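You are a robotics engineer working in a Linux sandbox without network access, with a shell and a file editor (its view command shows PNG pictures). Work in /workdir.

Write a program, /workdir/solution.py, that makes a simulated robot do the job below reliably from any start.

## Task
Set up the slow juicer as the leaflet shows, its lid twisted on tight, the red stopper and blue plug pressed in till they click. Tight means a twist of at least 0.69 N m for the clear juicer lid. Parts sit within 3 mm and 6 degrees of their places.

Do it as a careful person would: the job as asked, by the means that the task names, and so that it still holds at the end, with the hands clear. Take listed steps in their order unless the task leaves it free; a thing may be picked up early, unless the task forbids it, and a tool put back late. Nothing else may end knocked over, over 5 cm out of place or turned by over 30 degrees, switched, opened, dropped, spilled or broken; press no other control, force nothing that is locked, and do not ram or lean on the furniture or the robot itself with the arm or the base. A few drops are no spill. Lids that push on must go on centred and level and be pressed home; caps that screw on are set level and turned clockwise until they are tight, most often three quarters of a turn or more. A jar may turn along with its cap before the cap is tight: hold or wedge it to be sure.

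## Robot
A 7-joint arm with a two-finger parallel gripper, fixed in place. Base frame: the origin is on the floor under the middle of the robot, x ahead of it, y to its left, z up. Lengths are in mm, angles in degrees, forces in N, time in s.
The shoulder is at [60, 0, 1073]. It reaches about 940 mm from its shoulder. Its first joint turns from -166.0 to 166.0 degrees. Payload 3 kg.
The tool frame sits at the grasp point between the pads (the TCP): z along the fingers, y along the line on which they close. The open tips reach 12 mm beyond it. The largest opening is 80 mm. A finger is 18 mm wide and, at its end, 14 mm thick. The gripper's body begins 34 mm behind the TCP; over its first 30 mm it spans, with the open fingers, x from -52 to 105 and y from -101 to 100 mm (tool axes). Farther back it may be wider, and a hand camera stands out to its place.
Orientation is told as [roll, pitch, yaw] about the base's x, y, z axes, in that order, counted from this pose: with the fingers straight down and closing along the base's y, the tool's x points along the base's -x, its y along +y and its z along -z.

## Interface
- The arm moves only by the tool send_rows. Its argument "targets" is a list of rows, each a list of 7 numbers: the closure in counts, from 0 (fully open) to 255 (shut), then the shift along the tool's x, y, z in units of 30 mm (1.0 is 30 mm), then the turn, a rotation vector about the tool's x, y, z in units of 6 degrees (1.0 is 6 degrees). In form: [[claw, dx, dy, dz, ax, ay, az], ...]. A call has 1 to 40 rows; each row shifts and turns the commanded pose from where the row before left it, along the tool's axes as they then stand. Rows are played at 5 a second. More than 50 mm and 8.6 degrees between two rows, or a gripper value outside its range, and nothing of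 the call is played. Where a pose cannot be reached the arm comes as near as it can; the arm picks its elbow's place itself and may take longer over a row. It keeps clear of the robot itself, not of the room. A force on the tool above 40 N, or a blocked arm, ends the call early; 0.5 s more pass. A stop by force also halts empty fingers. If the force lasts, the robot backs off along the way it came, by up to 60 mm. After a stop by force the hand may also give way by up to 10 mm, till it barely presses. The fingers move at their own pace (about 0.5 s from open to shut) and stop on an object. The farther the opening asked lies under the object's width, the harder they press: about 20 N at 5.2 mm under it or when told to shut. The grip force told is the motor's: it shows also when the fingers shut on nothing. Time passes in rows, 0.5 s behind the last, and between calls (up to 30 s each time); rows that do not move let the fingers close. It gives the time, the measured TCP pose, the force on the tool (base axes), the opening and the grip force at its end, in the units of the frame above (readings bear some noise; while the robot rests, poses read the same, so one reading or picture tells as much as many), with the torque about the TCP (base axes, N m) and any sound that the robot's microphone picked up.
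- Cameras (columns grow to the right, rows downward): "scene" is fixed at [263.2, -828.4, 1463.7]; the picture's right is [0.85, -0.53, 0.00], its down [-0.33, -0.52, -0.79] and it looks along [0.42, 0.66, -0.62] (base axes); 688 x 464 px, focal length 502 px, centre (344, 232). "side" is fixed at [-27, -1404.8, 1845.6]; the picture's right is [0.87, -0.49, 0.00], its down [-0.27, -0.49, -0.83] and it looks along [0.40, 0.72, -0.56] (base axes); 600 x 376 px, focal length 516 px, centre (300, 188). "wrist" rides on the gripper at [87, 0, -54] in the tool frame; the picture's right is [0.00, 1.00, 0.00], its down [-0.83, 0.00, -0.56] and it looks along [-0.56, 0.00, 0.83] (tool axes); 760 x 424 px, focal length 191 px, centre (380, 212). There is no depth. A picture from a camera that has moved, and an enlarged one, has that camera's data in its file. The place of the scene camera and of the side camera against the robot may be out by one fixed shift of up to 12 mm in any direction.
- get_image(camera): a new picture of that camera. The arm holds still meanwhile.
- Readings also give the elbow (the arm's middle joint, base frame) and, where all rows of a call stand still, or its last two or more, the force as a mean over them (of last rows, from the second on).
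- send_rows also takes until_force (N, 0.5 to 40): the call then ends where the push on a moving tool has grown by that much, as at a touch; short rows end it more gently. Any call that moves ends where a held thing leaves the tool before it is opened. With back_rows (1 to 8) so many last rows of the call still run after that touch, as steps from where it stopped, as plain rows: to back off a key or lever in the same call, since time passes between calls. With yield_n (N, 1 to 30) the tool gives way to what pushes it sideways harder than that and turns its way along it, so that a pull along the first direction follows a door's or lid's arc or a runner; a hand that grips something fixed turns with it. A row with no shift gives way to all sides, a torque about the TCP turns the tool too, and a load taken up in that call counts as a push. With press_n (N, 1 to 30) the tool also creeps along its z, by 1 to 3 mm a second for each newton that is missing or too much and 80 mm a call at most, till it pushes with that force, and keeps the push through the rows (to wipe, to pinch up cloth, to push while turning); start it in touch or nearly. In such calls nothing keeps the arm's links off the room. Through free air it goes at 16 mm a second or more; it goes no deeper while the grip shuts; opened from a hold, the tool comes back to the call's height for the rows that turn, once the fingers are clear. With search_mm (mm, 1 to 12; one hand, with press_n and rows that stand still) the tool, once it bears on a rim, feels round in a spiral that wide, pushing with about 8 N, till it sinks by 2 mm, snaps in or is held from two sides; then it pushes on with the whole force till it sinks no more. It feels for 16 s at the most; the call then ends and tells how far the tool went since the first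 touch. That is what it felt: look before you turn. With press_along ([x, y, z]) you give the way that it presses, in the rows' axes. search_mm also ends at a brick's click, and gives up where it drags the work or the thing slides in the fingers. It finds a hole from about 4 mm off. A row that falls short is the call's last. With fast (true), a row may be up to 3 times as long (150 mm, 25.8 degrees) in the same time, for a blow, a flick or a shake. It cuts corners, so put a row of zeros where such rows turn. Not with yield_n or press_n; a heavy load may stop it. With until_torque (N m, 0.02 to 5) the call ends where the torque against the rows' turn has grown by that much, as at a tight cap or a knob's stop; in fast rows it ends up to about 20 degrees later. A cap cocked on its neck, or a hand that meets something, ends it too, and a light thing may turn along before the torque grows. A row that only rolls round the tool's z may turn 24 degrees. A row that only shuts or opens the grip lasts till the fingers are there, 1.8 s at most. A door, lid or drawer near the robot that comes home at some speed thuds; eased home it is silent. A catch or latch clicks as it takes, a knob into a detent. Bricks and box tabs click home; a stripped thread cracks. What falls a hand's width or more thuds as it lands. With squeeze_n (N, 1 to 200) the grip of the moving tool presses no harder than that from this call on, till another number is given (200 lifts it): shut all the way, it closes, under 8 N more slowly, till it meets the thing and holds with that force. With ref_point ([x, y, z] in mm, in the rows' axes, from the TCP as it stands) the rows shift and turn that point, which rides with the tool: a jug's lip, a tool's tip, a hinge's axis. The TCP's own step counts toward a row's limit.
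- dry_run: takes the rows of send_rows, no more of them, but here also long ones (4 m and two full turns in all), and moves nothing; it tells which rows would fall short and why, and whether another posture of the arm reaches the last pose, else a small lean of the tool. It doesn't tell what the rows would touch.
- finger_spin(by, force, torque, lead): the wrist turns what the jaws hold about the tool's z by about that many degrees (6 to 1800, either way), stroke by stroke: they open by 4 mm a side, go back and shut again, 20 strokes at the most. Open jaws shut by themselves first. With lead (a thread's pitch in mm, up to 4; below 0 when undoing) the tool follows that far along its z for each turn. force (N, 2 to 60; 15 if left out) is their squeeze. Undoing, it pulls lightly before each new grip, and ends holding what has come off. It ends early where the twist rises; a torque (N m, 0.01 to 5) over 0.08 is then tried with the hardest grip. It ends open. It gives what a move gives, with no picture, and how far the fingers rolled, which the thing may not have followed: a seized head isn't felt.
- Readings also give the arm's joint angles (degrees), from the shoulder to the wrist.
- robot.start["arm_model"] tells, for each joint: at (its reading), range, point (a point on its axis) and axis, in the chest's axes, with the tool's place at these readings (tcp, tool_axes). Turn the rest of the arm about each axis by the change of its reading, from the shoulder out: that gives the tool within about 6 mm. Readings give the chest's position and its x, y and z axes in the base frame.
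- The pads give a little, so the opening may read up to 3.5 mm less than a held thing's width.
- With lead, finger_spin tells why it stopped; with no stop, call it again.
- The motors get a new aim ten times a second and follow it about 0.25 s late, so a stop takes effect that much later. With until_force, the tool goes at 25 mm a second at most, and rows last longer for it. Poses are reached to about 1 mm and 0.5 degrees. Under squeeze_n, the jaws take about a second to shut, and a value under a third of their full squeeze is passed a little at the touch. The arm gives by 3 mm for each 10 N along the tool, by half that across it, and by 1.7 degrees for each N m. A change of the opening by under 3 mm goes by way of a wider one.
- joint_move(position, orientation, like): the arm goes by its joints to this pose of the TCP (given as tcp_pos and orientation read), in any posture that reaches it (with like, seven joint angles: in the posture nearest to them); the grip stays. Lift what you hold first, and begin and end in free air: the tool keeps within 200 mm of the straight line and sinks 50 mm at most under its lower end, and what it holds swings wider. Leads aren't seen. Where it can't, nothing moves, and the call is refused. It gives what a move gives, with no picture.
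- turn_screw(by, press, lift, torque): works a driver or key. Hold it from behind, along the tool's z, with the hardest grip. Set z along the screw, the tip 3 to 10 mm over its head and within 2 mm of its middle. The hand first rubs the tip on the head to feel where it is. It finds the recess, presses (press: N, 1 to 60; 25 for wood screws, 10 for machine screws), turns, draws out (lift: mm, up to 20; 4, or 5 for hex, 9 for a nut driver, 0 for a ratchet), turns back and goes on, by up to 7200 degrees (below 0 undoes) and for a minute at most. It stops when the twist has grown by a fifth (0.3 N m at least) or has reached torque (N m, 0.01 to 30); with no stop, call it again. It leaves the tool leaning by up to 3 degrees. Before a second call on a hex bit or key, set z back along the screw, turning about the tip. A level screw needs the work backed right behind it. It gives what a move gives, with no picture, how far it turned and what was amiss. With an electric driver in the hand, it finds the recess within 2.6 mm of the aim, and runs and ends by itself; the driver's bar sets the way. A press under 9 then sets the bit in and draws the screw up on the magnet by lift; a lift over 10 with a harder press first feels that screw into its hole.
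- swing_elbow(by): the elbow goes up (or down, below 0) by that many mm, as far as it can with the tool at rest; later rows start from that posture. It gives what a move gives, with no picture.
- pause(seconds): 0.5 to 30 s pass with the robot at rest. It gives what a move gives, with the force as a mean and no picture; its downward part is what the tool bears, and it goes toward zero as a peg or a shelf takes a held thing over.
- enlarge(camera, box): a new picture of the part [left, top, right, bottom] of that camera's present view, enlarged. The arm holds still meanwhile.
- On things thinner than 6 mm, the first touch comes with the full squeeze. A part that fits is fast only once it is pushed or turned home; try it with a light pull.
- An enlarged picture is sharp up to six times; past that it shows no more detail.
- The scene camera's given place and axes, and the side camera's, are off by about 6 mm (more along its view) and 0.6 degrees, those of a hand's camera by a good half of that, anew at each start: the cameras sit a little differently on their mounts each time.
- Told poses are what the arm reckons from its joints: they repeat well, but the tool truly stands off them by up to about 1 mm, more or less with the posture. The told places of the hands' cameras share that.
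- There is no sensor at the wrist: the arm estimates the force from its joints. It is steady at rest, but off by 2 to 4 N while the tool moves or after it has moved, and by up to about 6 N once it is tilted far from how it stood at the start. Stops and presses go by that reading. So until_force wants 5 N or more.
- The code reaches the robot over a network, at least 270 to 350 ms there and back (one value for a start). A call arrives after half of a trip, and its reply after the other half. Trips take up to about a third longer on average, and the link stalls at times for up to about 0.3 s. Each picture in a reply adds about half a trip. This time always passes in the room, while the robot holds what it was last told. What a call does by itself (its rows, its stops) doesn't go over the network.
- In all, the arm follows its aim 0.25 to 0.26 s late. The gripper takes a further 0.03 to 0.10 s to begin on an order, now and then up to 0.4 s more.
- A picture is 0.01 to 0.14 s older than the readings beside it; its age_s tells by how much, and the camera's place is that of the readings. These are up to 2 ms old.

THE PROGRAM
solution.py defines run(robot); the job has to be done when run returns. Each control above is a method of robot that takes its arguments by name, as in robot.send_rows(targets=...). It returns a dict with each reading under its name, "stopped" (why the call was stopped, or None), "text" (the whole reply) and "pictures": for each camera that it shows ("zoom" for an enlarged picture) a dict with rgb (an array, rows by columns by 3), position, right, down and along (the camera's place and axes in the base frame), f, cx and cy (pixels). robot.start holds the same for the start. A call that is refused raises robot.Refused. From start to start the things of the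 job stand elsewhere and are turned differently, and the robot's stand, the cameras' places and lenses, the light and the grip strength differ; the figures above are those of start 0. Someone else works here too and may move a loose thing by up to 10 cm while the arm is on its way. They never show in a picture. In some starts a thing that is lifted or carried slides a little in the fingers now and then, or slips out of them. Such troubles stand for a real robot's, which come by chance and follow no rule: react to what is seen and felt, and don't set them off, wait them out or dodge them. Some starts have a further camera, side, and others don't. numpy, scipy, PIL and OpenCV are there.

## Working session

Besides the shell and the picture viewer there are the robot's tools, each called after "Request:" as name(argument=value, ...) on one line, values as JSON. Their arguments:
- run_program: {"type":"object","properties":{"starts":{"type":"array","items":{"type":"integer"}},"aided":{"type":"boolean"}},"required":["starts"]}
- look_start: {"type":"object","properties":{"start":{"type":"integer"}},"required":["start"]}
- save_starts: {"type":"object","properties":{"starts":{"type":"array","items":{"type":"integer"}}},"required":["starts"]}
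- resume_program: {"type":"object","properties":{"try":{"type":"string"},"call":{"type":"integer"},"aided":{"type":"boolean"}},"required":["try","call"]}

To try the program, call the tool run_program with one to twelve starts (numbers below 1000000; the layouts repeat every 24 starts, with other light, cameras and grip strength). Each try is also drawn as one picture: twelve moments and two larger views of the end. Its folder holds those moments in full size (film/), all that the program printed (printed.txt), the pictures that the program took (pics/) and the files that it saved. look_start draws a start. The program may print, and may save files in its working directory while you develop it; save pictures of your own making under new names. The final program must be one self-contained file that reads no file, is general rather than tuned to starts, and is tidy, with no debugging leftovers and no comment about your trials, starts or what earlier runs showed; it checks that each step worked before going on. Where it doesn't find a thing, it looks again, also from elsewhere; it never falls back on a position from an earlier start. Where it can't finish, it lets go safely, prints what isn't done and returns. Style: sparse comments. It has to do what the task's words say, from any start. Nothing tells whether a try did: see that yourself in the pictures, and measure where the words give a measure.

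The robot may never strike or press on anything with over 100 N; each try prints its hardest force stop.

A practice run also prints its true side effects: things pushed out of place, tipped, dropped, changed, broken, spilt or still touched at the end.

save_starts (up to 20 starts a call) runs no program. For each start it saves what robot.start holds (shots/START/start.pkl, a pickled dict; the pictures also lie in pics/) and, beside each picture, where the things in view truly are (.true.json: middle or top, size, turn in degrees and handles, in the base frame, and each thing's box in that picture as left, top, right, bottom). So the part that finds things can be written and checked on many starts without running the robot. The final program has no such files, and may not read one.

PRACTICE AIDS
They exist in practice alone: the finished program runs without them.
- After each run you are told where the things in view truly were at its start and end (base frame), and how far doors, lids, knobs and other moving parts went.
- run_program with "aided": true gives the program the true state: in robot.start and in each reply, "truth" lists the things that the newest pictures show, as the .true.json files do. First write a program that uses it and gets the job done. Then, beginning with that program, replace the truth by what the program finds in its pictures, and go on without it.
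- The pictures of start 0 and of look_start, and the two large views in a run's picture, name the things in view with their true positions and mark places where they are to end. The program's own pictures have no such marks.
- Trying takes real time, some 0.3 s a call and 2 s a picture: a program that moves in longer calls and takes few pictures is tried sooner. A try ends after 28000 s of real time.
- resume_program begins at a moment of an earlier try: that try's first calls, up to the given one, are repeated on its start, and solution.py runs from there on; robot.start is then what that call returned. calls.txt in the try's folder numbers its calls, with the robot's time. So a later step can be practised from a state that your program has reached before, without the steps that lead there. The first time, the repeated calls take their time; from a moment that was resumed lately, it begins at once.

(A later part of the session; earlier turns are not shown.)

```bash
cd /workdir/dev; wc -l *.py; cat h_job.py
```

```text
    85 a_geom.py
  1881 all.py
   221 b_shape.py
     7 c.py
    70 c_models.py
    18 calib0.py
   131 d_view.py
    16 e1.py
    21 e2.py
    28 e3.py
   310 e_fit.py
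     9 ed.py
   145 f_arm.py
   358 g_plan.py
   561 h_job.py
    53 lib0.py
     9 m.py
    11 mont.py
    10 rl.py
    34 s.py
    12 t10.py
    15 t11.py
    18 t12.py
    16 t13.py
    27 t14.py
    18 t15.py
     6 t16.py
    10 t17.py
    11 t18.py
    23 t19.py
    10 t2.py
    21 t20.py
    17 t21.py
    22 t22.py
    13 t23.py
    17 t24.py
     6 t25.py
    19 t26.py
    14 t27.py
    14 t28.py
    11 t29.py
    33 t3.py
    16 t30.py
    16 t31.py
    15 t32.py
    16 t33.py
    11 t34.py
    15 t35.py
    15 t36.py
    15 t37.py
    16 t38.py
     7 t39.py
    31 t4.py
    15 t40.py
    11 t41.py
    11 t42.py
    49 t5.py
    38 t6.py
    11 t7.py
     5 t8.py
     8 t9.py
    12 x1.py
    18 x2.py
     5 x3.py
    37 z_debug.py
  4724 total
# ---------------------------------------------------------------- the job

FINDING_ORDER = ["brush", "hopper", "sieve", "strainer", "auger", "seal", "plug", "stopper", "wiper", "lid", "drum",
                 "pulp beaker", "pusher", "juice beaker"]
LID_TRAVEL = 2.3
# torque to stop at (N m), degrees a row, rows; quick strokes get more twist out of a weak grip
LID_STROKES = ((0.88, 5, 23), (0.82, 5, 9), (0.76, 5, 9)) + ((0.72, 10, 6),) * 5
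PROBES = ((0, 0), (2.5, 0), (-2.5, 0), (0, 2.5), (0, -2.5), (5, 0), (-5, 0))


class Trouble(Exception):
    """A step did not go as planned and may be tried again."""


class Stuck(Exception):
    """The job cannot go on."""


def facing(point, distance, yaw, lean=(0, 0), off=15):
    """A tool pose whose camera sees a point from a distance, off degrees from the way of the fingers."""
    tool = aimed((0, 0, 0), yaw, lean)
    ray = np.array([-np.sin(np.radians(off)), 0, np.cos(np.radians(off))])
    return moved(tool, point - tool[:3, :3] @ (distance * ray + MOUNT[:3, 3]))


def around(shape, pose, margin):
    cloud = apply(pose, shape.hull)
    return (cloud[:, None] + margin * np.vstack([np.eye(3), -np.eye(3)])).reshape(-1, 3)


def mismatch(shape, a, b):
    """How many mm and degrees two poses of a shape differ by; a round shape's spin does not count."""
    spin = abs(wrap(heading((inv(a) @ b)[:3, 0]), shape.period)) if shape.period else 0
    return norm(apply(a, shape.middle) - apply(b, shape.middle)), max(angle(a[:3, 2], b[:3, 2]), spin)


class Eyes:
    """Moves the hand about the bench and keeps track of what is where."""

    def __init__(self, robot):
        self.robot, self.arm, self.bench = robot, Arm(robot), None
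        self.loose, self.held, self.in_hand, self.touched = list(PARTS), None, None, False
        self.last_seen, self.clues, self.handled = {}, [], None

    def look(self, points=None):
        view = self.arm.look(points)
        view.hand = [(hand_shape(self.arm.width), self.arm.tool)]
        dbg_meta(self, view)  #D
        return view

    def look_wide(self):
        view = View(self.robot.get_image(camera="wrist")["pictures"]["wrist"], self.arm.tool, self.arm.mount)
        view.screens = view.hand = [(hand_shape(self.arm.width), self.arm.tool)]
        return view

    def travel(self, goal):
        load = self.held and (SHAPES[self.held], self.in_hand)
        arrived = self.arm.follow(plan_route(self.arm.tool, goal, Room(self.bench, self.held), self.arm.width, load))
        dbg("  travel err", dbg_pose(self.arm.tool, goal), "strain", float(strain(goal)), "elbow", np.array(self.arm.reply["elbow"]) - posture(self.arm.tool)[5], self.arm.reply["joint angles"])  #D
        if not arrived or norm(self.arm.tool[:3, 3] - goal[:3, 3]) > 8:
            raise Trouble("the arm did not get where it was sent")

    def approach(self, goal, slack=2.5):
        """Goes slowly to a pose among the parts."""
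        if self.arm.feel(goal, 5, 9, slack) > slack + 1:
            raise Trouble("the hand met something on its way")

    def overlook(self, x, y=-100, height=330, yaw=0, points=None):
        """A picture of the bench from above a place in the base's frame."""
        base = self.bench.base
        self.travel(within_reach(aimed(apply(base, (np.clip(x, -430, 430), y, height)), heading(base[:3, 1]) + yaw), 22))
        self.arm.straighten()
        return self.look(points)

    def spot_base(self):
        """A first pose of the base, from the start's pictures or else from a look round."""
        pictures = self.robot.start["pictures"]
        sets = [View(pictures["wrist"])], [View(p) for camera, p in pictures.items() if camera != "wrist"]
        for views in sets:
            yield find_base(views), sets[0] + sets[1]
        for way in (0, 45, -45):
            self.arm.go(aimed(apply(turn(EZ, way), (450, 0, 100)) + SHOULDER, way))
            views = [self.look_wide()]
            yield find_base(views), views

    def learn_bench(self):
        """Finds the base and calibrates the hand camera on it."""
        needed = 0.52
        for fit, wide in self.spot_base():
            dbg("base guess", fit and fit.score)  #D
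            if fit is None or fit.score < 0.25:
                continue
            base = fit.pose
            self.bench = Bench(base, find_leaflet(base, wide).pose)
            outward, views = heading(base[:3, 3] - SHOULDER), []
            for yaw, distance, off in ((-95, 300, 12), (0, 260, 35), (95, 300, 12), (180, 300, 4)):
                self.travel(within_reach(facing(apply(base, 60 * EZ), distance, outward + yaw, off=off), 22))
                views.append(self.look(around(BASE, base, 10)))
            for _ in range(2):
                base, mount = calibrate(base, views)
                dbg("base", base[:3, 3], heading(base[:3, 0]), "mount", mount[:3, 3], Fit(BASE, base, views, 1.5).scores)  #D
                if Fit(BASE, base, views, 1.5).score > needed:
                    self.bench.base, self.arm.mount = base, mount
                    return views
            needed -= 0.05
        raise Stuck("the motor base was not found")

    def survey(self):
        views = []
        for x in (-400, -200, 0, 200, 400):
            views.append(self.overlook(x))
            if x == 200:
                fit = find_leaflet(self.bench.base, [self.look_wide()])
                if fit.score > 0.3:
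                    self.bench.leaflet = fit.pose
                dbg("leaflet", fit.score, dbg_pose(fit.pose, self.bench.base))  #D
        return views

    def locate(self, name, views, centre=None, half=150, needed=0.55, closer=False):
        """Searches the pictures for a loose part, near a centre or everywhere, and notes its place.

        With closer, a weak find is followed up with enlarged pictures from two sides.
        """
        shape, bench, usual = SHAPES[name], self.bench, PARTS[name].usual
        if centre is None:
            spots = apply(bench.base, [(x, y, 0) for x in range(-500, 501, 100) for y in range(-220, 200, 100)])
        else:
            spots = centre + grid(half - 50, 100)
        known = bench.parts.get(name, bench.base @ BRUSH_STAND if name == "brush" else None)
        kept = None if known is None else Fit(shape, known, bench.screen(views, name), 3, RESTING)
        fits = [kept]
        if kept is None or kept.score < 0.55 * usual:
            fits.append(bench.search(name, views, spots, 50))
            if name == self.handled:
                fits.append(self.fit_near(name, seat_of(bench, name), views))
            if max((f.score for f in fits if f), default=0) < 0.8 * usual:
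                fits.append(bench.search(name, views, spots, 50, thorough=True))
        best = max((f for f in fits if f), default=None,
                   key=lambda f: f.score * (1.25 if f is kept else 1 if f.pose[2, 2] > 0.7 else 0.8))
        dbg("locate", name, [f and round(f.score, 2) for f in fits], best and dbg_pose(best.pose, bench.base))  #D
        if best and best.score > needed * usual:
            bench.parts[name] = best.pose
            return True
        if best and best.score > 0.3 * usual and closer:
            spot = apply(best.pose, shape.middle)
            x, y, _ = bench.local(spot)
            views = [self.overlook(x + dx, np.clip(y, -180, 0), 280, points=around(shape, best.pose, 60))
                     for dx in (-70, 70)]
            return self.locate(name, views, spot, 50, needed)
        return False

    def find_all(self, views):
        for name in FINDING_ORDER:
            if name not in self.bench.parts:
                self.locate(name, views)
        for v in views[-5:]: dbg_view("survey", v, self.bench.things())  #D

    def lose(self, name, spot, clues=()):
        self.bench.parts.pop(name, None)
        self.last_seen[name], self.clues = spot, list(clues)

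    def find(self, name):
        """Looks for a part whose place is not known: near where it was, then everywhere, then from elsewhere."""
        spot, views = self.last_seen.pop(name, None), self.clues
        self.clues = []
        if spot is not None:
            x = self.bench.local(spot)[0]
            views += [self.overlook(x - 90), self.overlook(x + 90)]
            if self.locate(name, views, spot, needed=0.75, closer=True):
                return
        views += self.survey()
        if self.locate(name, views, needed=0.7, closer=True):
            return
        views += [self.overlook(x, -60, 300, 80 * np.sign(x)) for x in (400, 150, -150, -400)]
        if not self.locate(name, views, closer=True):
            raise Stuck(f"the {name} was not found")

    def review(self, name):
        """Looks over a part's surroundings and notes what has been moved since it was last seen."""
        bench = self.bench
        x = bench.local(bench.parts[name][:3, 3])[0]
        views, doubtful = [self.overlook(x)], []
        for other in self.loose:
            if other != "brush" and other in bench.parts and abs(bench.local(bench.parts[other][:3, 3])[0] - x) < 280:
                fit = Fit(SHAPES[other], bench.parts[other], bench.screen(views, other), 3, RESTING)
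                dbg("    check", other, fit.score / PARTS[other].usual, fit.seen[0])  #D
                if fit.seen[0] > 0.6 and fit.score < 0.55 * PARTS[other].usual:
                    doubtful.append(other)
        if doubtful:
            views.append(self.overlook(x - 150 * np.sign(x)))
            for other in doubtful:
                self.locate(other, views, bench.parts[other][:3, 3], needed=0.7)
            dbg_view("review", views[0], bench.things())  #D

    def confirm(self, name, views, reach):
        """Refines a loose part's pose, if the newest picture bears it out; a stopper may stand on its head."""
        shape, pose = SHAPES[name], self.bench.parts[name]
        standing = name == "brush" and pose[2, 2] > 0.95
        offsets, starts, views = grid(10, 2), [pose], self.bench.screen(views, name)
        for stance in (pose, pose @ shift(z=shape.height) @ turn(EX, 180))[:1 + PARTS[name].clicks]:
            starts.append(moved(stance, offsets[rough_scores(shape, stance, offsets, views[-1:], 1.5).argmax()]))
        fits = [self.bench.settle(shape, Fit(shape, start, views, reach, RESTING if standing else None), views)
                for start in starts]
        fit = max(fits, key=lambda f: f.score * (1.13 if f is fits[0] else 1))
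        dbg("  confirm", name, fit.scores / PARTS[name].usual, fit.seen, dbg_pose(fit.pose, pose)); dbg_view(name, views[-1], [(shape, fit.pose)])  #D
        if fit.seen[-1] > 0.25 and fit.scores[-1] < 0.62 * PARTS[name].usual:
            self.lose(name, pose[:3, 3], views[-1:])
            raise Trouble(f"the {name} is not where it was")
        self.bench.parts[name] = fit.pose
        if max(mismatch(shape, fit.pose, pose)) > 8:
            raise Trouble(f"the {name} has shifted")

    def see_in_hand(self, view):
        """Notes how the held part lies in the fingers, which it may have slid in."""
        shape, tool = SHAPES[self.held], self.arm.tool
        pose, views = tool @ self.in_hand, self.bench.screen([view], self.held)
        lever = tool[:3, 3] - apply(pose, shape.middle)
        kept = Fit(shape, pose, views, 3, springs([2, 0.5, 2], [2, 4, 2], tool[:3, :3], lever))
        offsets, options = grid(18, 2)[:, [0, 2, 1]] @ tool[:3, :3].T, []
        for tilt in range(-36, 37, 4):
            option = tool @ turn(EY, tilt) @ self.in_hand
            scores = rough_scores(shape, option, offsets, views, 1.5)
            options.append((scores.max(), moved(option, offsets[scores.argmax()])))
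        fits = [Fit(shape, option, views, 3, springs([5, 0.7, 5], [3, 8, 3], tool[:3, :3], lever))
                for _, option in sorted(options, key=lambda o: -o[0])[:3]]
        slid = max(fits, key=lambda f: f.score)
        best = slid if slid.score > 1.15 * kept.score + 0.03 else kept
        dbg("  in hand", kept.score, slid.score, best.seen, "tool", inv(tool)[:3, :3] @ (best.pose - pose)[:3, 3], dbg_pose(best.pose, pose), "SLID" * (best is slid))  #D
        self.in_hand = inv(tool) @ best.pose

    def see_brush_tip(self, view):
        """Notes how the brush has slid along itself or, once a touch has told that, swung in the fingers."""
        tool = self.arm.tool
        front = 3.6 * unit(apply(inv(tool @ self.in_hand), view.eye) * [1, 1, 0])
        heights = np.arange(-7.75, 8, 0.5)

        def worth(in_hand):
            rows, columns, _ = view.cells(apply(tool @ in_hand, front + heights[:, None] * EZ))
            return view.colour("orange")[rows, columns] @ np.sign(heights) / len(heights)
        steps = sorted(np.arange(-25 if self.touched else -42, 25, 0.25), key=abs)
        best = max((turn(EY, s) @ self.in_hand if self.touched else self.in_hand @ shift(z=s) for s in steps), key=worth)
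        dbg("  tip", self.touched, worth(best), dbg_pose(best, self.in_hand))  #D
        if worth(best) > 0.3:
            self.in_hand = best

    def brush_beside_socket(self):
        """True if a look from the side shows the brush's handle in front of its socket."""
        seat = seat_of(self.bench, "brush")
        view = self.look(around(SHAPES["brush"], seat, 10))
        rows, columns, _ = view.cells(apply(seat, np.arange(6, 18)[:, None] * EZ))
        dbg("  beside", view.colour("orange")[rows, columns].mean())  #D
        return view.colour("orange")[rows, columns].mean() > 0.5 and angle(view.eye - seat[:3, 3], EZ) > 28

    def see_host(self, name, view):
        """The small shift of a part's host against its noted pose, as seen from close by."""
        host, bench = PARTS[name].host, self.bench
        shape, pose = (BASE, bench.base) if host == "base" else (SHAPES[host], bench.parts[host])
        bench.screen([view], host, name, also=[(SHAPES[name], self.arm.tool @ self.in_hand)])
        reach, play = (5, 3) if PARTS[name].clicks else (2, 0.3)
        fit = Fit(shape, pose, [view], reach, springs([0.6, 0.6, 0.1], [0.1, 0.1, play]))
        dbg("  host", fit.score, fit.seen, dbg_pose(fit.pose, pose)); dbg_view(name + " hover", view, [(shape, fit.pose), (SHAPES[name], self.arm.tool @ self.in_hand)])  #D
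< truncated lines 328-343 >
..."True if a part sits in its seat, looking also from elsewhere if in doubt; its pose is noted as seen."""
        shape, bench, usual = SHAPES[name], self.bench, PARTS[name].usual
        views = bench.screen([self.look(around(shape, seat, 14))], name)
        fit = Fit(shape, seat, views, 3, springs(5, 5))
        mm, degrees = mismatch(shape, fit.pose, seat)
        dbg("  seated", name, fit.score / usual, fit.seen, dbg_pose(fit.pose, seat)); dbg_view(name + " seated", views[0], [(shape, fit.pose)])  #D
        if mm > 0.7 * most_mm or degrees > 0.65 * most_degrees or fit.score < 0.75 * usual or name == "brush":
            views.append(self.overlook(1.6 * bench.local(seat[:3, 3])[0], points=around(shape, seat, 25)))
            fit = self.fit_near(name, seat, bench.screen(views, name))
            mm, degrees = mismatch(shape, fit.pose, seat)
            dbg("  seated again", name, fit.scores / usual, dbg_pose(fit.pose, seat)); dbg_view(name + " again", views[1], [(shape, fit.pose)])  #D
        if fit.seen.max() > 0.25 and fit.score < 0.45 * usual:
            self.lose(name, seat[:3, 3], views)
            return False
        if mm > most_mm or degrees > most_degrees:
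            bench.parts[name] = fit.pose
            return False
        spin = heading((inv(seat) @ fit.pose)[:3, 0]) if shape.period else 0
        bench.parts[name] = moved(seat, (fit.pose - seat)[:3, 3] * [1, 1, 0]) @ turn(EZ, spin)
        return True


class Job(Eyes):
    """Takes the parts one by one and seats them."""
    lid_tight = False

    def check_grip(self, width):
        if self.arm.width < max(width - 6, 1.2):
            name, self.held = self.held, None
            self.lose(name, self.arm.tool[:3, 3])
            raise Trouble(f"the {name} is not in the fingers")

    def take(self, move):
        name, arm, bench, hold = move.name, self.arm, self.bench, move.hold
        shape, back = SHAPES[name], hold.pose @ shift(z=-45)
        near = bench.parts[name] @ back
        arm.set_claw(move.opening)
        self.travel(within_reach(moved(near, max(BOARD + 150 - near[2, 3], 40) * EZ)))
        views = [self.look(around(shape, bench.parts[name], 40))]
        self.confirm(name, views, 4)
        bench.failed[name] = [*bench.failed.get(name, ()), bench.parts[name] @ hold.pose]
        self.approach(bench.parts[name] @ back, 6)
        views.append(self.look(around(shape, bench.parts[name], 10)))
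        self.confirm(name, views, 3)
        grasp = bench.parts[name] @ hold.pose
        arm.go(grasp @ shift(z=-35))
        self.approach(grasp)
        dbg("  grasp err", dbg_pose(arm.tool, grasp))  #D
        self.in_hand = inv(arm.tool) @ bench.parts[name]
        self.in_hand = shift(y=-(self.in_hand @ hold.pose)[1, 3]) @ self.in_hand
        arm.grip(0)
        if abs(arm.width - hold.width + 1) > 4 or arm.width < 1.2:
            arm.grip(move.opening)
            raise Trouble(f"the fingers did not close well on the {name}")
        self.held, self.handled, self.touched = name, name if move.final else None, False
        arm.heard = ""
        bench.failed[name].pop()
        arm.go(moved(arm.tool, (20 + PARTS[name].play) * EZ), 12)
        self.check_grip(hold.width)

    def hover(self, move):
        """Brings the held part over its goal, which is chosen anew if the part has slid."""
        name, arm, bench, shape = move.name, self.arm, self.bench, SHAPES[move.name]
        for _ in range(4):
            above = moved(move.goal, (PARTS[name].entry + PARTS[name].play if move.final else 15) * EZ)
            try:
                self.travel(above @ inv(self.in_hand))
            finally:
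                self.check_grip(move.hold.width)
            view = self.look(np.vstack([around(shape, above, 14), around(shape, move.goal, 15)]))
            (self.see_brush_tip if name == "brush" else self.see_in_hand)(view)
            pose = arm.tool @ self.in_hand
            if norm((pose - above)[:2, 3]) < 5 and mismatch(shape, pose, above)[1] < 4:
                return move, self.see_host(name, view) @ move.goal if move.final else move.goal
            hold = Hold(inv(self.in_hand), move.hold.width)
            again = plan_drop(bench, name, hold, None if move.final else [move.goal])
            move = again if again.name else self.way_to_park(hold)
        raise Trouble(f"the {name} does not stay put in the fingers")

    def way_to_park(self, hold):
        spots = open_spots(self.bench, self.held)
        move = plan_drop(self.bench, self.held, hold, spots)
        if not move.name:
            move = plan_drop(self.bench, self.held, hold, laid_down(self.held, spots))
        if not move.name:
            carried = (self.arm.tool @ self.in_hand)[:3, :3]
            low = (SHAPES[self.held].hull @ carried.T)[:, 2].min()
            move = Move(0, self.held, hold, 80, frame(carried, spots[0][:3, 3] - low * EZ))
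        return move

    def insert(self, name, goal, probes):
        """Lowers the held part into its seat, trying to the sides if it bears on something higher up."""
        arm, entry, slack = self.arm, PARTS[name].entry, 12 if name == "brush" else 4.5
        across = turn(EZ, heading(arm.tool[:3, 1]) - 90)[:3, :2]
        for probe in probes:
            end = moved(goal @ inv(self.in_hand), across @ probe)
            over = moved(end, (entry + 5) * EZ)
            arm.go(moved(arm.tool, max(over[2, 3] - arm.tool[2, 3], 0) * EZ), 10)
            arm.go(over, 10)
            left = arm.feel(moved(end, -slack * EZ), 2, 7, 2 * slack) - slack
            dbg("  down", probe, dbg_pose(arm.tool @ self.in_hand, goal))  #D
            if name == "auger" and slack < left < 20:
                left = self.wiggle_down(end)
            if name == "brush" and (left > entry - 5 or left < slack and self.brush_beside_socket()):
                self.in_hand, self.touched = self.in_hand @ shift(z=(entry if left > slack else -2) - left), True
            elif left < slack or arm.width < 1.2:
                return True
        return False

    def wiggle_down(self, end):
        """Turns the auger to and fro under a light push until its bore takes the shaft; gives the mm still to go."""
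        arm = self.arm
        for degrees in (36, -72):
            axis = (arm.tool @ self.in_hand)[:3, 3]
            turns = [twisted(arm.tool, np.r_[0, 0, 0, np.radians(a) * EZ], axis) for a in np.linspace(0, degrees, 19)[1:]]
            arm.follow(turns, press_n=7, press_along=[float(v) for v in -arm.tool[2, :3]], until_torque=0.25)
            dbg("  wiggle", degrees, arm.tool[2, 3] - end[2, 3])  #D
            if arm.tool[2, 3] < end[2, 3] + 12:
                return arm.feel(moved(arm.tool, (end[2, 3] - 4 - arm.tool[2, 3]) * EZ), 2, 7, 6) - 4
        return arm.tool[2, 3] - end[2, 3]

    def set_in(self, name, goal):
        """Brings a tight part to the mouth of its seat, as a push through the grip would cock it or tip the drum."""
        end = moved(goal @ inv(self.in_hand), PARTS[name].proud * EZ)
        self.arm.go(moved(end, 10 * EZ), 5, until_force=12)
        self.arm.go(end, 1.5, until_force=10)
        dbg("  set in", dbg_pose(self.arm.tool @ self.in_hand, goal))  #D
        return self.arm.tool[2, 3] < end[2, 3] + 5

    def press_seal(self, seat):
        """Presses the seal flat with both fingertips if it hangs on the shaft."""
        arm, seal = self.arm, self.bench.parts.get("seal")
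        if seal is None or norm((seal - seat)[:2, 3]) > 7:
            return False
        end = aimed(apply(seat, 24 * EZ), heading(seat[:3, 3] - SHOULDER))
        arm.set_claw(21)
        self.travel(moved(end, 45 * EZ))
        arm.feel(moved(end, -5 * EZ), 2, 9, 6.5)
        dbg("  press seal", arm.tool[2, 3] - end[2, 3])  #D
        arm.go(moved(end, 45 * EZ), 10)
        return self.see_seated("seal", seat)

    def press_home(self, name):
        """Presses a stopper in with one fingertip while the other keeps the drum from tipping."""
        arm, bench, seat = self.arm, self.bench, seat_of(self.bench, name)
        top, pairs, home = apply(seat, SHAPES[name].height * EZ), [], False
        for way in (-70, 70):
            rim = apply(bench.parts["drum"] @ turn(EZ, heading(PARTS[name].seat[:3, 3]) + way), (53, 0, 58))
            pairs += [(aimed((top + rim) / 2 + 12 * EZ, heading(rim - top) + flip), norm(rim - top) - 14)
                      for flip in (-90, 90)]
        room = Room(bench, name)
        end, opening = min(pairs, key=lambda p: strain(p[0]) - room.gaps(p[0][None], p[1])[0, 3:].min() / 20)
        arm.set_claw(opening)
        self.travel(moved(end, 25 * EZ))
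        for force in (17, 24, 30):
            if "snap" not in arm.heard:
                arm.go(moved(end, 9 * EZ), 8)
                arm.go(moved(end, -force * EZ), 1, until_force=force)
                home = arm.tool[2, 3] < end[2, 3] + 0.3
                dbg("  click", force, arm.heard, arm.tool[2, 3] - end[2, 3], arm.force)  #D
                arm.go(moved(end, 9 * EZ), 3)
        arm.go(moved(end, 40 * EZ), 15)
        bench.parts[name] = seat
        if not self.see_seated("drum", seat_of(bench, "drum")):
            self.loose.insert(0, "drum")
        return "snap" in arm.heard or home and self.see_seated(name, seat)

    def release(self, width):
        arm, name = self.arm, self.held
        self.bench.parts[name], self.held = arm.tool @ self.in_hand, None
        arm.grip(width + 8)
        arm.go(arm.tool @ shift(z=-45), 12)

    def put(self, move):
        """Carries out the second half of a move; True if the part now sits in its seat."""
        name, arm = move.name, self.arm
        for attempt in range(5):
            move, goal = self.hover(move)
            if not move.final:
                arm.feel(moved(goal @ inv(self.in_hand), -4 * EZ), 2, 6, 9)
                break
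            done = self.set_in(name, goal) if PARTS[name].proud else self.insert(name, goal, PROBES[:1 + 2 * attempt])
            self.check_grip(move.hold.width)
            if done:
                break
            arm.go(moved(arm.tool, (goal[2, 3] + PARTS[name].entry + 15 - (arm.tool @ self.in_hand)[2, 3]) * EZ), 5)
            if attempt == 3:
                move = self.way_to_park(Hold(inv(self.in_hand), move.hold.width))
        self.check_grip(move.hold.width)
        self.release(move.hold.width)
        if move.final and PARTS[name].clicks:
            self.bench.parts["drum"] = goal @ inv(move.goal) @ self.bench.parts["drum"]
        return move.final and self.finish(name, goal if PARTS[name].clicks else move.goal)

    def finish(self, name, seat):
        """Checks a part that has been let go at its seat and makes it fast; True if all is well."""
        if PARTS[name].clicks:
            standing = "snap" in self.arm.heard or self.see_seated(name, moved(seat, PARTS[name].proud * EZ), 6, 12)
            return standing and self.press_home(name)
        if name == "seal":
            return self.see_seated(name, seat, 2, 3.5) or self.press_seal(seat)
        seated = self.see_seated(name, seat, 5 if name == "brush" else 3.2)
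        if seated and name == "lid":
            self.tighten_lid()
        return seated

    def tighten_lid(self):
        """Turns the lid clockwise by its chute until the wrist feels the twist asked for."""
        arm, lid = self.arm, self.bench.parts["lid"]
        grasp = aimed(apply(lid, 78 * EZ), heading(lid[:3, 3] - SHOULDER) + 165)
        arm.set_claw(66)
        self.travel(grasp @ shift(z=-45))
        self.approach(grasp)
        for stroke, (torque, step, rows) in enumerate(LID_STROKES):
            arm.go(grasp @ turn(EZ, 11 * stroke % 30))
            arm.grip(0, squeeze_n=31)
            arm.nudge(-1.5 * EZ)
            before = arm.tool  #D
            arm.play([(0, 0, 0.02 * step, 0, 0, step)] * rows, until_torque=torque)
            self.lid_tight = "torque" in str(arm.reply["stopped"])
            dbg("  twist", stroke, self.lid_tight, wrap(heading(before[:3, 0]) - heading(arm.tool[:3, 0]) - 150) + 150, arm.heard)  #D
            if self.lid_tight and step > 5:
                # The hand turns back at a stop from a quick stroke, so that ends with the pads sliding clockwise.
                arm.play([(0, 0, 0, 0, 0, step)] * 4)
            arm.grip(66, squeeze_n=200)
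            if self.lid_tight:
                break
        arm.go(arm.tool @ shift(z=-45), 12)
        self.lid_tight &= self.see_seated("lid", moved(lid, -LID_TRAVEL * EZ), 5)
        self.bench.parts.setdefault("lid", moved(lid, -LID_TRAVEL * EZ))

    def recover(self):
        """Frees the hand after a step has failed."""
        arm = self.arm
        with contextlib.suppress(Trouble, self.robot.Refused):
            if self.held:
                self.put(self.way_to_park(Hold(inv(self.in_hand), arm.width + 1)))
        if self.held:
            arm.feel(moved(arm.tool, (TABLE - arm.tool[2, 3]) * EZ), 5, 7, 1)
            self.release(arm.width)
        elif arm.tool[2, 3] < BOARD + 280:
            arm.go(arm.tool @ shift(z=-35), 10, until_force=15)

    def work_on(self, name):
        """Makes one move toward seating a part; True once it is seated."""
        if name not in self.bench.parts:
            self.find(name)
            seat = seat_of(self.bench, name)
            if mismatch(SHAPES[name], self.bench.parts[name], seat)[0] < 8:
                return self.finish(name, seat)
        self.review(name)
        move = plan_next(self.bench, name, self.loose)
        dbg("MOVE", move.name, move.final, move.cost, move.name and angle(move.hold.pose[:3, 2], -EZ), move.opening, "t", _N[0])  #D
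        if not move.name:
            self.lose(name, self.bench.parts[name][:3, 3])
            raise Trouble(f"the hand cannot get at the {name}")
        self.take(move)
        return self.put(move)

    def set_up(self):
        self.find_all(self.learn_bench() + self.survey())
        tries, reason = dict.fromkeys(PARTS, 0), None
        while self.loose:
            name = self.loose[0]
            tries[name] += 1
            if tries[name] > 12:
                raise Stuck(reason or f"the {name} does not go into its place")
            try:
                reason = None
                if self.work_on(name):
                    self.loose.remove(name)
            except (Trouble, self.robot.Refused) as trouble:
                reason = str(trouble)
                dbg("TROUBLE", trouble, "t", _N[0])  #D
                self.recover()
        self.overlook(0)


def run(robot):
    job = Job(robot)
    try:
        job.set_up()
        print("The juicer is set up." if job.lid_tight else "Not done: the lid did not get tight; all else is set up.")
    except (Stuck, Trouble, robot.Refused) as trouble:
        print(f"Stopped, as {trouble}. Not done: {', '.join(job.loose) or 'moving the hand clear'}.")
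```

```bash
cd /workdir/dev; python3 s.py 039_start59 -v 0 140 | cut -c1-220; echo ......; python3 s.py 039_start59 -v 835 900 | cut -c1-220
```

```text
base guess 0.36
travel err d=[-0.7 -1. -0.2] tilt=0.1 yaw=0.0 strain 0.52 elbow [ 3.9 23.3 -0.8] [10.3, 15.6, -20.7, 100.4, 5.9, 65.1, 89.0]
travel err d=[-0.8 0.1 -0.6] tilt=0.2 yaw=-0.2 strain 0.0 elbow [ 1.4 10.4 -0.4] [5.7, 10.1, -12.2, 119.6, 3.0, 50.6, -2.2]
travel err d=[-0.7 0.4 0.5] tilt=0.3 yaw=0.2 strain 0.0 elbow [ 0.5 8.3 -0.2] [3.1, 15.0, -7.6, 100.2, 1.9, 65.1, -93.7]
travel err d=[ 0.3 -0.4 -0. ] tilt=0.3 yaw=-0.2 strain 0.44 elbow [-0.3 0.6 0.4] [-3.4, 3.4, -2.7, 114.8, 0.4, 61.5, -180.4]
base [698.4 -70.5 762. ] -90.03 mount [ 86.8 0.4 -55.7] [0.5 0.6 0.5 0.6]
travel err d=[-1.5 -0.9 0.7] tilt=0.3 yaw=0.3 strain 0.0 elbow [ 4.9 -8.8 -0.3] [22.4, 14.3, 10.0, 96.9, -2.9, 69.3, 33.5]
travel err d=[0.4 0.7 0.4] tilt=0.4 yaw=-0.2 strain 0.0 elbow [ 0.9 -0.2 0. ] [11.2, 0.1, 2.4, 115.4, 0.2, 64.3, 13.3]
travel err d=[1.4 0. 0.3] tilt=0.3 yaw=0.2 strain 0.0 elbow [-0. -1.3 0.4] [0.8, -1.9, -8.2, 117.8, 0.0, 64.1, -7.3]
travel err d=[-0.2 0.8 -0.4] tilt=0.2 yaw=0.2 strain 0.0 elbow [ 5.9 10.6 -0.1] [-10.2, 8.9, -17.4, 104.4, 2.7, 67.2, -28.3]
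leaflet 0.39 d=[149.1 223.5 -12. ] tilt=0.0 yaw=-7.6
travel err d=[-0.2 -0.8 -0.9] tilt=0.2 yaw=0.2 strain 0.11 elbow [20.5 22.2 -2.3] [-26.8, 32.6, -20.6, 70.9, 10.9, 78.4, -46.4]
locate brush [0.35] d=[ 69.4 -160.5 0. ] tilt=0.1 yaw=0.0
locate hopper [None, 0.41, 0.42] d=[412.1 -24.2 -0.1] tilt=0.1 yaw=45.3
locate sieve [None, 0.65] d=[ 220.6 -198.6 -0.1] tilt=0.1 yaw=-90.0
locate strainer [None, 0.5] d=[-238.6 -94.4 0. ] tilt=0.1 yaw=-0.0
locate auger [None, 0.38, 0.25] d=[ 271.6 -104. -0.1] tilt=0.1 yaw=0.0
locate seal [None, 0.47, 0.36] d=[ -8.2 -233.9 -2.3] tilt=39.7 yaw=-89.9
locate plug [None, 0.48] d=[ 151.6 -220.8 -0. ] tilt=0.1 yaw=-0.0
locate stopper [None, 0.49] d=[ 23.6 -92.6 0. ] tilt=0.1 yaw=0.0
locate wiper [None, 0.53] d=[-388.9 -101.2 0.2] tilt=0.0 yaw=123.0
locate lid [None, 0.32] d=[227.7 28.9 -0. ] tilt=0.1 yaw=90.1
locate drum [None, 0.29, 0.29] d=[-324.7 112.2 0.3] tilt=11.7 yaw=131.4
locate pulp beaker [None, 0.45, 0.51] d=[ 459.4 -141.9 -12. ] tilt=0.2 yaw=-0.0
locate pusher [None, 0.44, 0.43] d=[417. 71.7 -0.1] tilt=0.2 yaw=0.0
locate juice beaker [None, 0.35, 0.35] d=[-112.2 -203.3 0.1] tilt=0.1 yaw=-90.0
view v000_survey # 4
view v001_survey # 5
view v002_survey # 6
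view v003_survey # 7
view v004_survey # 8
travel err d=[ 2. -0.3 -0.9] tilt=0.2 yaw=-0.1 strain 0.0 elbow [-0.5 -1.2 0.4] [7.6, -2.7, -3.1, 118.5, -0.2, 63.9, 4.4]
MOVE brush False 38.1 80.0 30 t 74.4
travel err d=[-0.6 -0.5 0.3] tilt=0.5 yaw=0.1 strain 0.24 elbow [51.5 52.2 -9.9] [-14.5, 29.6, -32.8, 126.3, 80.3, 101.4, 24.2]
confirm brush [1.3] [0.8] d=[ 0.1 0.5 -0. ] tilt=0.2 yaw=0.0
view v005_brush # 10
confirm brush [1.3 1.6] [0.8 0.8] d=[-0.4 0.1 -0. ] tilt=0.0 yaw=0.0
view v006_brush # 11
grasp err d=[-0.1 -0.5 0.4] tilt=0.2 yaw=0.0
travel err d=[-1. -0.1 -0.8] tilt=0.3 yaw=-0.3 strain 0.53 elbow [ 0.5 -0.4 -0.1] [45.2, 34.4, 0.1, 119.6, 22.0, 21.1, -70.9]
tip False 0.14 d=[-0. 0. -4.5] tilt=0.0 yaw=0.0
......
seated pusher 0.61 [0.6] d=[-0.8 1.1 -0.4] tilt=0.3 yaw=0.0
view v074_pusher_seated # 104
travel err d=[-0.8 0.1 0.5] tilt=0.3 yaw=-0.1 strain 0.0 elbow [ 0.5 4.2 -0.5] [-32.4, -1.9, 24.8, 117.5, 0.7, 63.9, -8.0]
seated again pusher [0.7 0.8] d=[-1.6 0.2 0.1] tilt=0.1 yaw=0.0
view v075_pusher_again # 105
travel err d=[-1.6 0.4 0.9] tilt=0.3 yaw=0.3 strain 0.0 elbow [ 13.3 -19.4 -0.9] [17.0, 18.0, 19.4, 92.7, -6.5, 70.4, 38.1]
MOVE brush True 15.84 80.0 30 t 845.9
travel err d=[-0. 1.1 -1.2] tilt=0.3 yaw=-0.2 strain 0.25 elbow [ 31.8 -34.7 -3.4] [14.4, 18.8, 28.8, 124.0, -0.8, 33.3, -53.6]
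confirm brush [1.9] [1.] d=[-6.8 6.1 -4.3] tilt=0.7 yaw=-0.0
view v076_brush # 107
TROUBLE the brush has shifted t 854.7
travel err d=[-0.4 0.2 0.1] tilt=0.3 yaw=0.3 strain 0.0 elbow [ 13.3 -19. -0.9] [16.7, 18.0, 19.6, 92.5, -6.1, 70.8, 37.7]
MOVE None False inf None 80 t 861.8
TROUBLE the hand cannot get at the brush t 861.8
travel err d=[-0.6 -0.1 0.1] tilt=0.4 yaw=0.1 strain 0.0 elbow [ 12.8 -19.1 -1.5] [16.9, 17.8, 19.6, 92.8, -6.6, 70.5, 37.8]
travel err d=[ 0.6 -0.2 -0.3] tilt=0.5 yaw=-0.5 strain 0.0 elbow [ 12.6 -19.2 -0.7] [16.5, 17.3, 19.7, 93.5, -5.8, 69.8, 36.9]
locate brush [0.0, 0.13, 0.64] d=[-487.5 -212.7 102.3] tilt=173.8 yaw=179.6
travel err d=[0.1 0.2 0.1] tilt=0.3 yaw=0.1 strain 0.0 elbow [ 13.4 -19.1 -1.5] [16.9, 17.8, 19.6, 92.8, -6.5, 70.6, 37.9]
MOVE None False inf None 80 t 874.6
TROUBLE the hand cannot get at the brush t 874.6
travel err d=[0.1 0.3 0. ] tilt=0.3 yaw=0.1 strain 0.0 elbow [ 13.6 -18.9 -1.3] [16.7, 17.9, 19.6, 92.7, -6.0, 70.8, 37.6]
travel err d=[-0.2 -0.5 0.4] tilt=0.4 yaw=-0.0 strain 0.0 elbow [ 10.4 -16.1 -0.5] [14.3, 14.0, 18.8, 98.1, -4.9, 68.3, 34.4]
locate brush [0.0, 0.24, 0.34] d=[-480.1 -213.2 98.7] tilt=169.6 yaw=179.3
travel err d=[-0.3 0.4 -0.4] tilt=0.4 yaw=0.1 strain 0.0 elbow [ 12.8 -19.6 -0.7] [16.8, 18.0, 19.5, 92.4, -6.1, 71.0, 37.6]
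MOVE None False inf None 80 t 883.8
TROUBLE the hand cannot get at the brush t 883.8
travel err d=[ 0.2 0.3 -0.2] tilt=0.4 yaw=0.1 strain 0.0 elbow [ 13.5 -19.1 -1.5] [16.8, 17.4, 19.5, 93.3, -6.3, 69.9, 37.7]
travel err d=[-0.2 -1. 0. ] tilt=0.3 yaw=-0.0 strain 0.0 elbow [ 9.9 -15.9 -0.4] [13.9, 13.6, 18.5, 98.3, -4.4, 69.1, 33.4]
locate brush [0.0, 0.0, 0.43] d=[-488.7 -212.5 100.6] tilt=171.0 yaw=-179.6
travel err d=[0.1 0.3 0.6] tilt=0.4 yaw=0.1 strain 0.0 elbow [ 13. -19.3 -1.1] [17.1, 17.8, 19.4, 92.7, -6.6, 70.7, 37.9]
MOVE None False inf None 80 t 893.3
TROUBLE the hand cannot get at the brush t 893.3
travel err d=[ 0.2 0.3 -0.5] tilt=0.4 yaw=-0.0 strain 0.0 elbow [ 12.9 -19. -1.2] [16.8, 17.5, 19.5, 93.2, -5.8, 70.1, 37.4]
```

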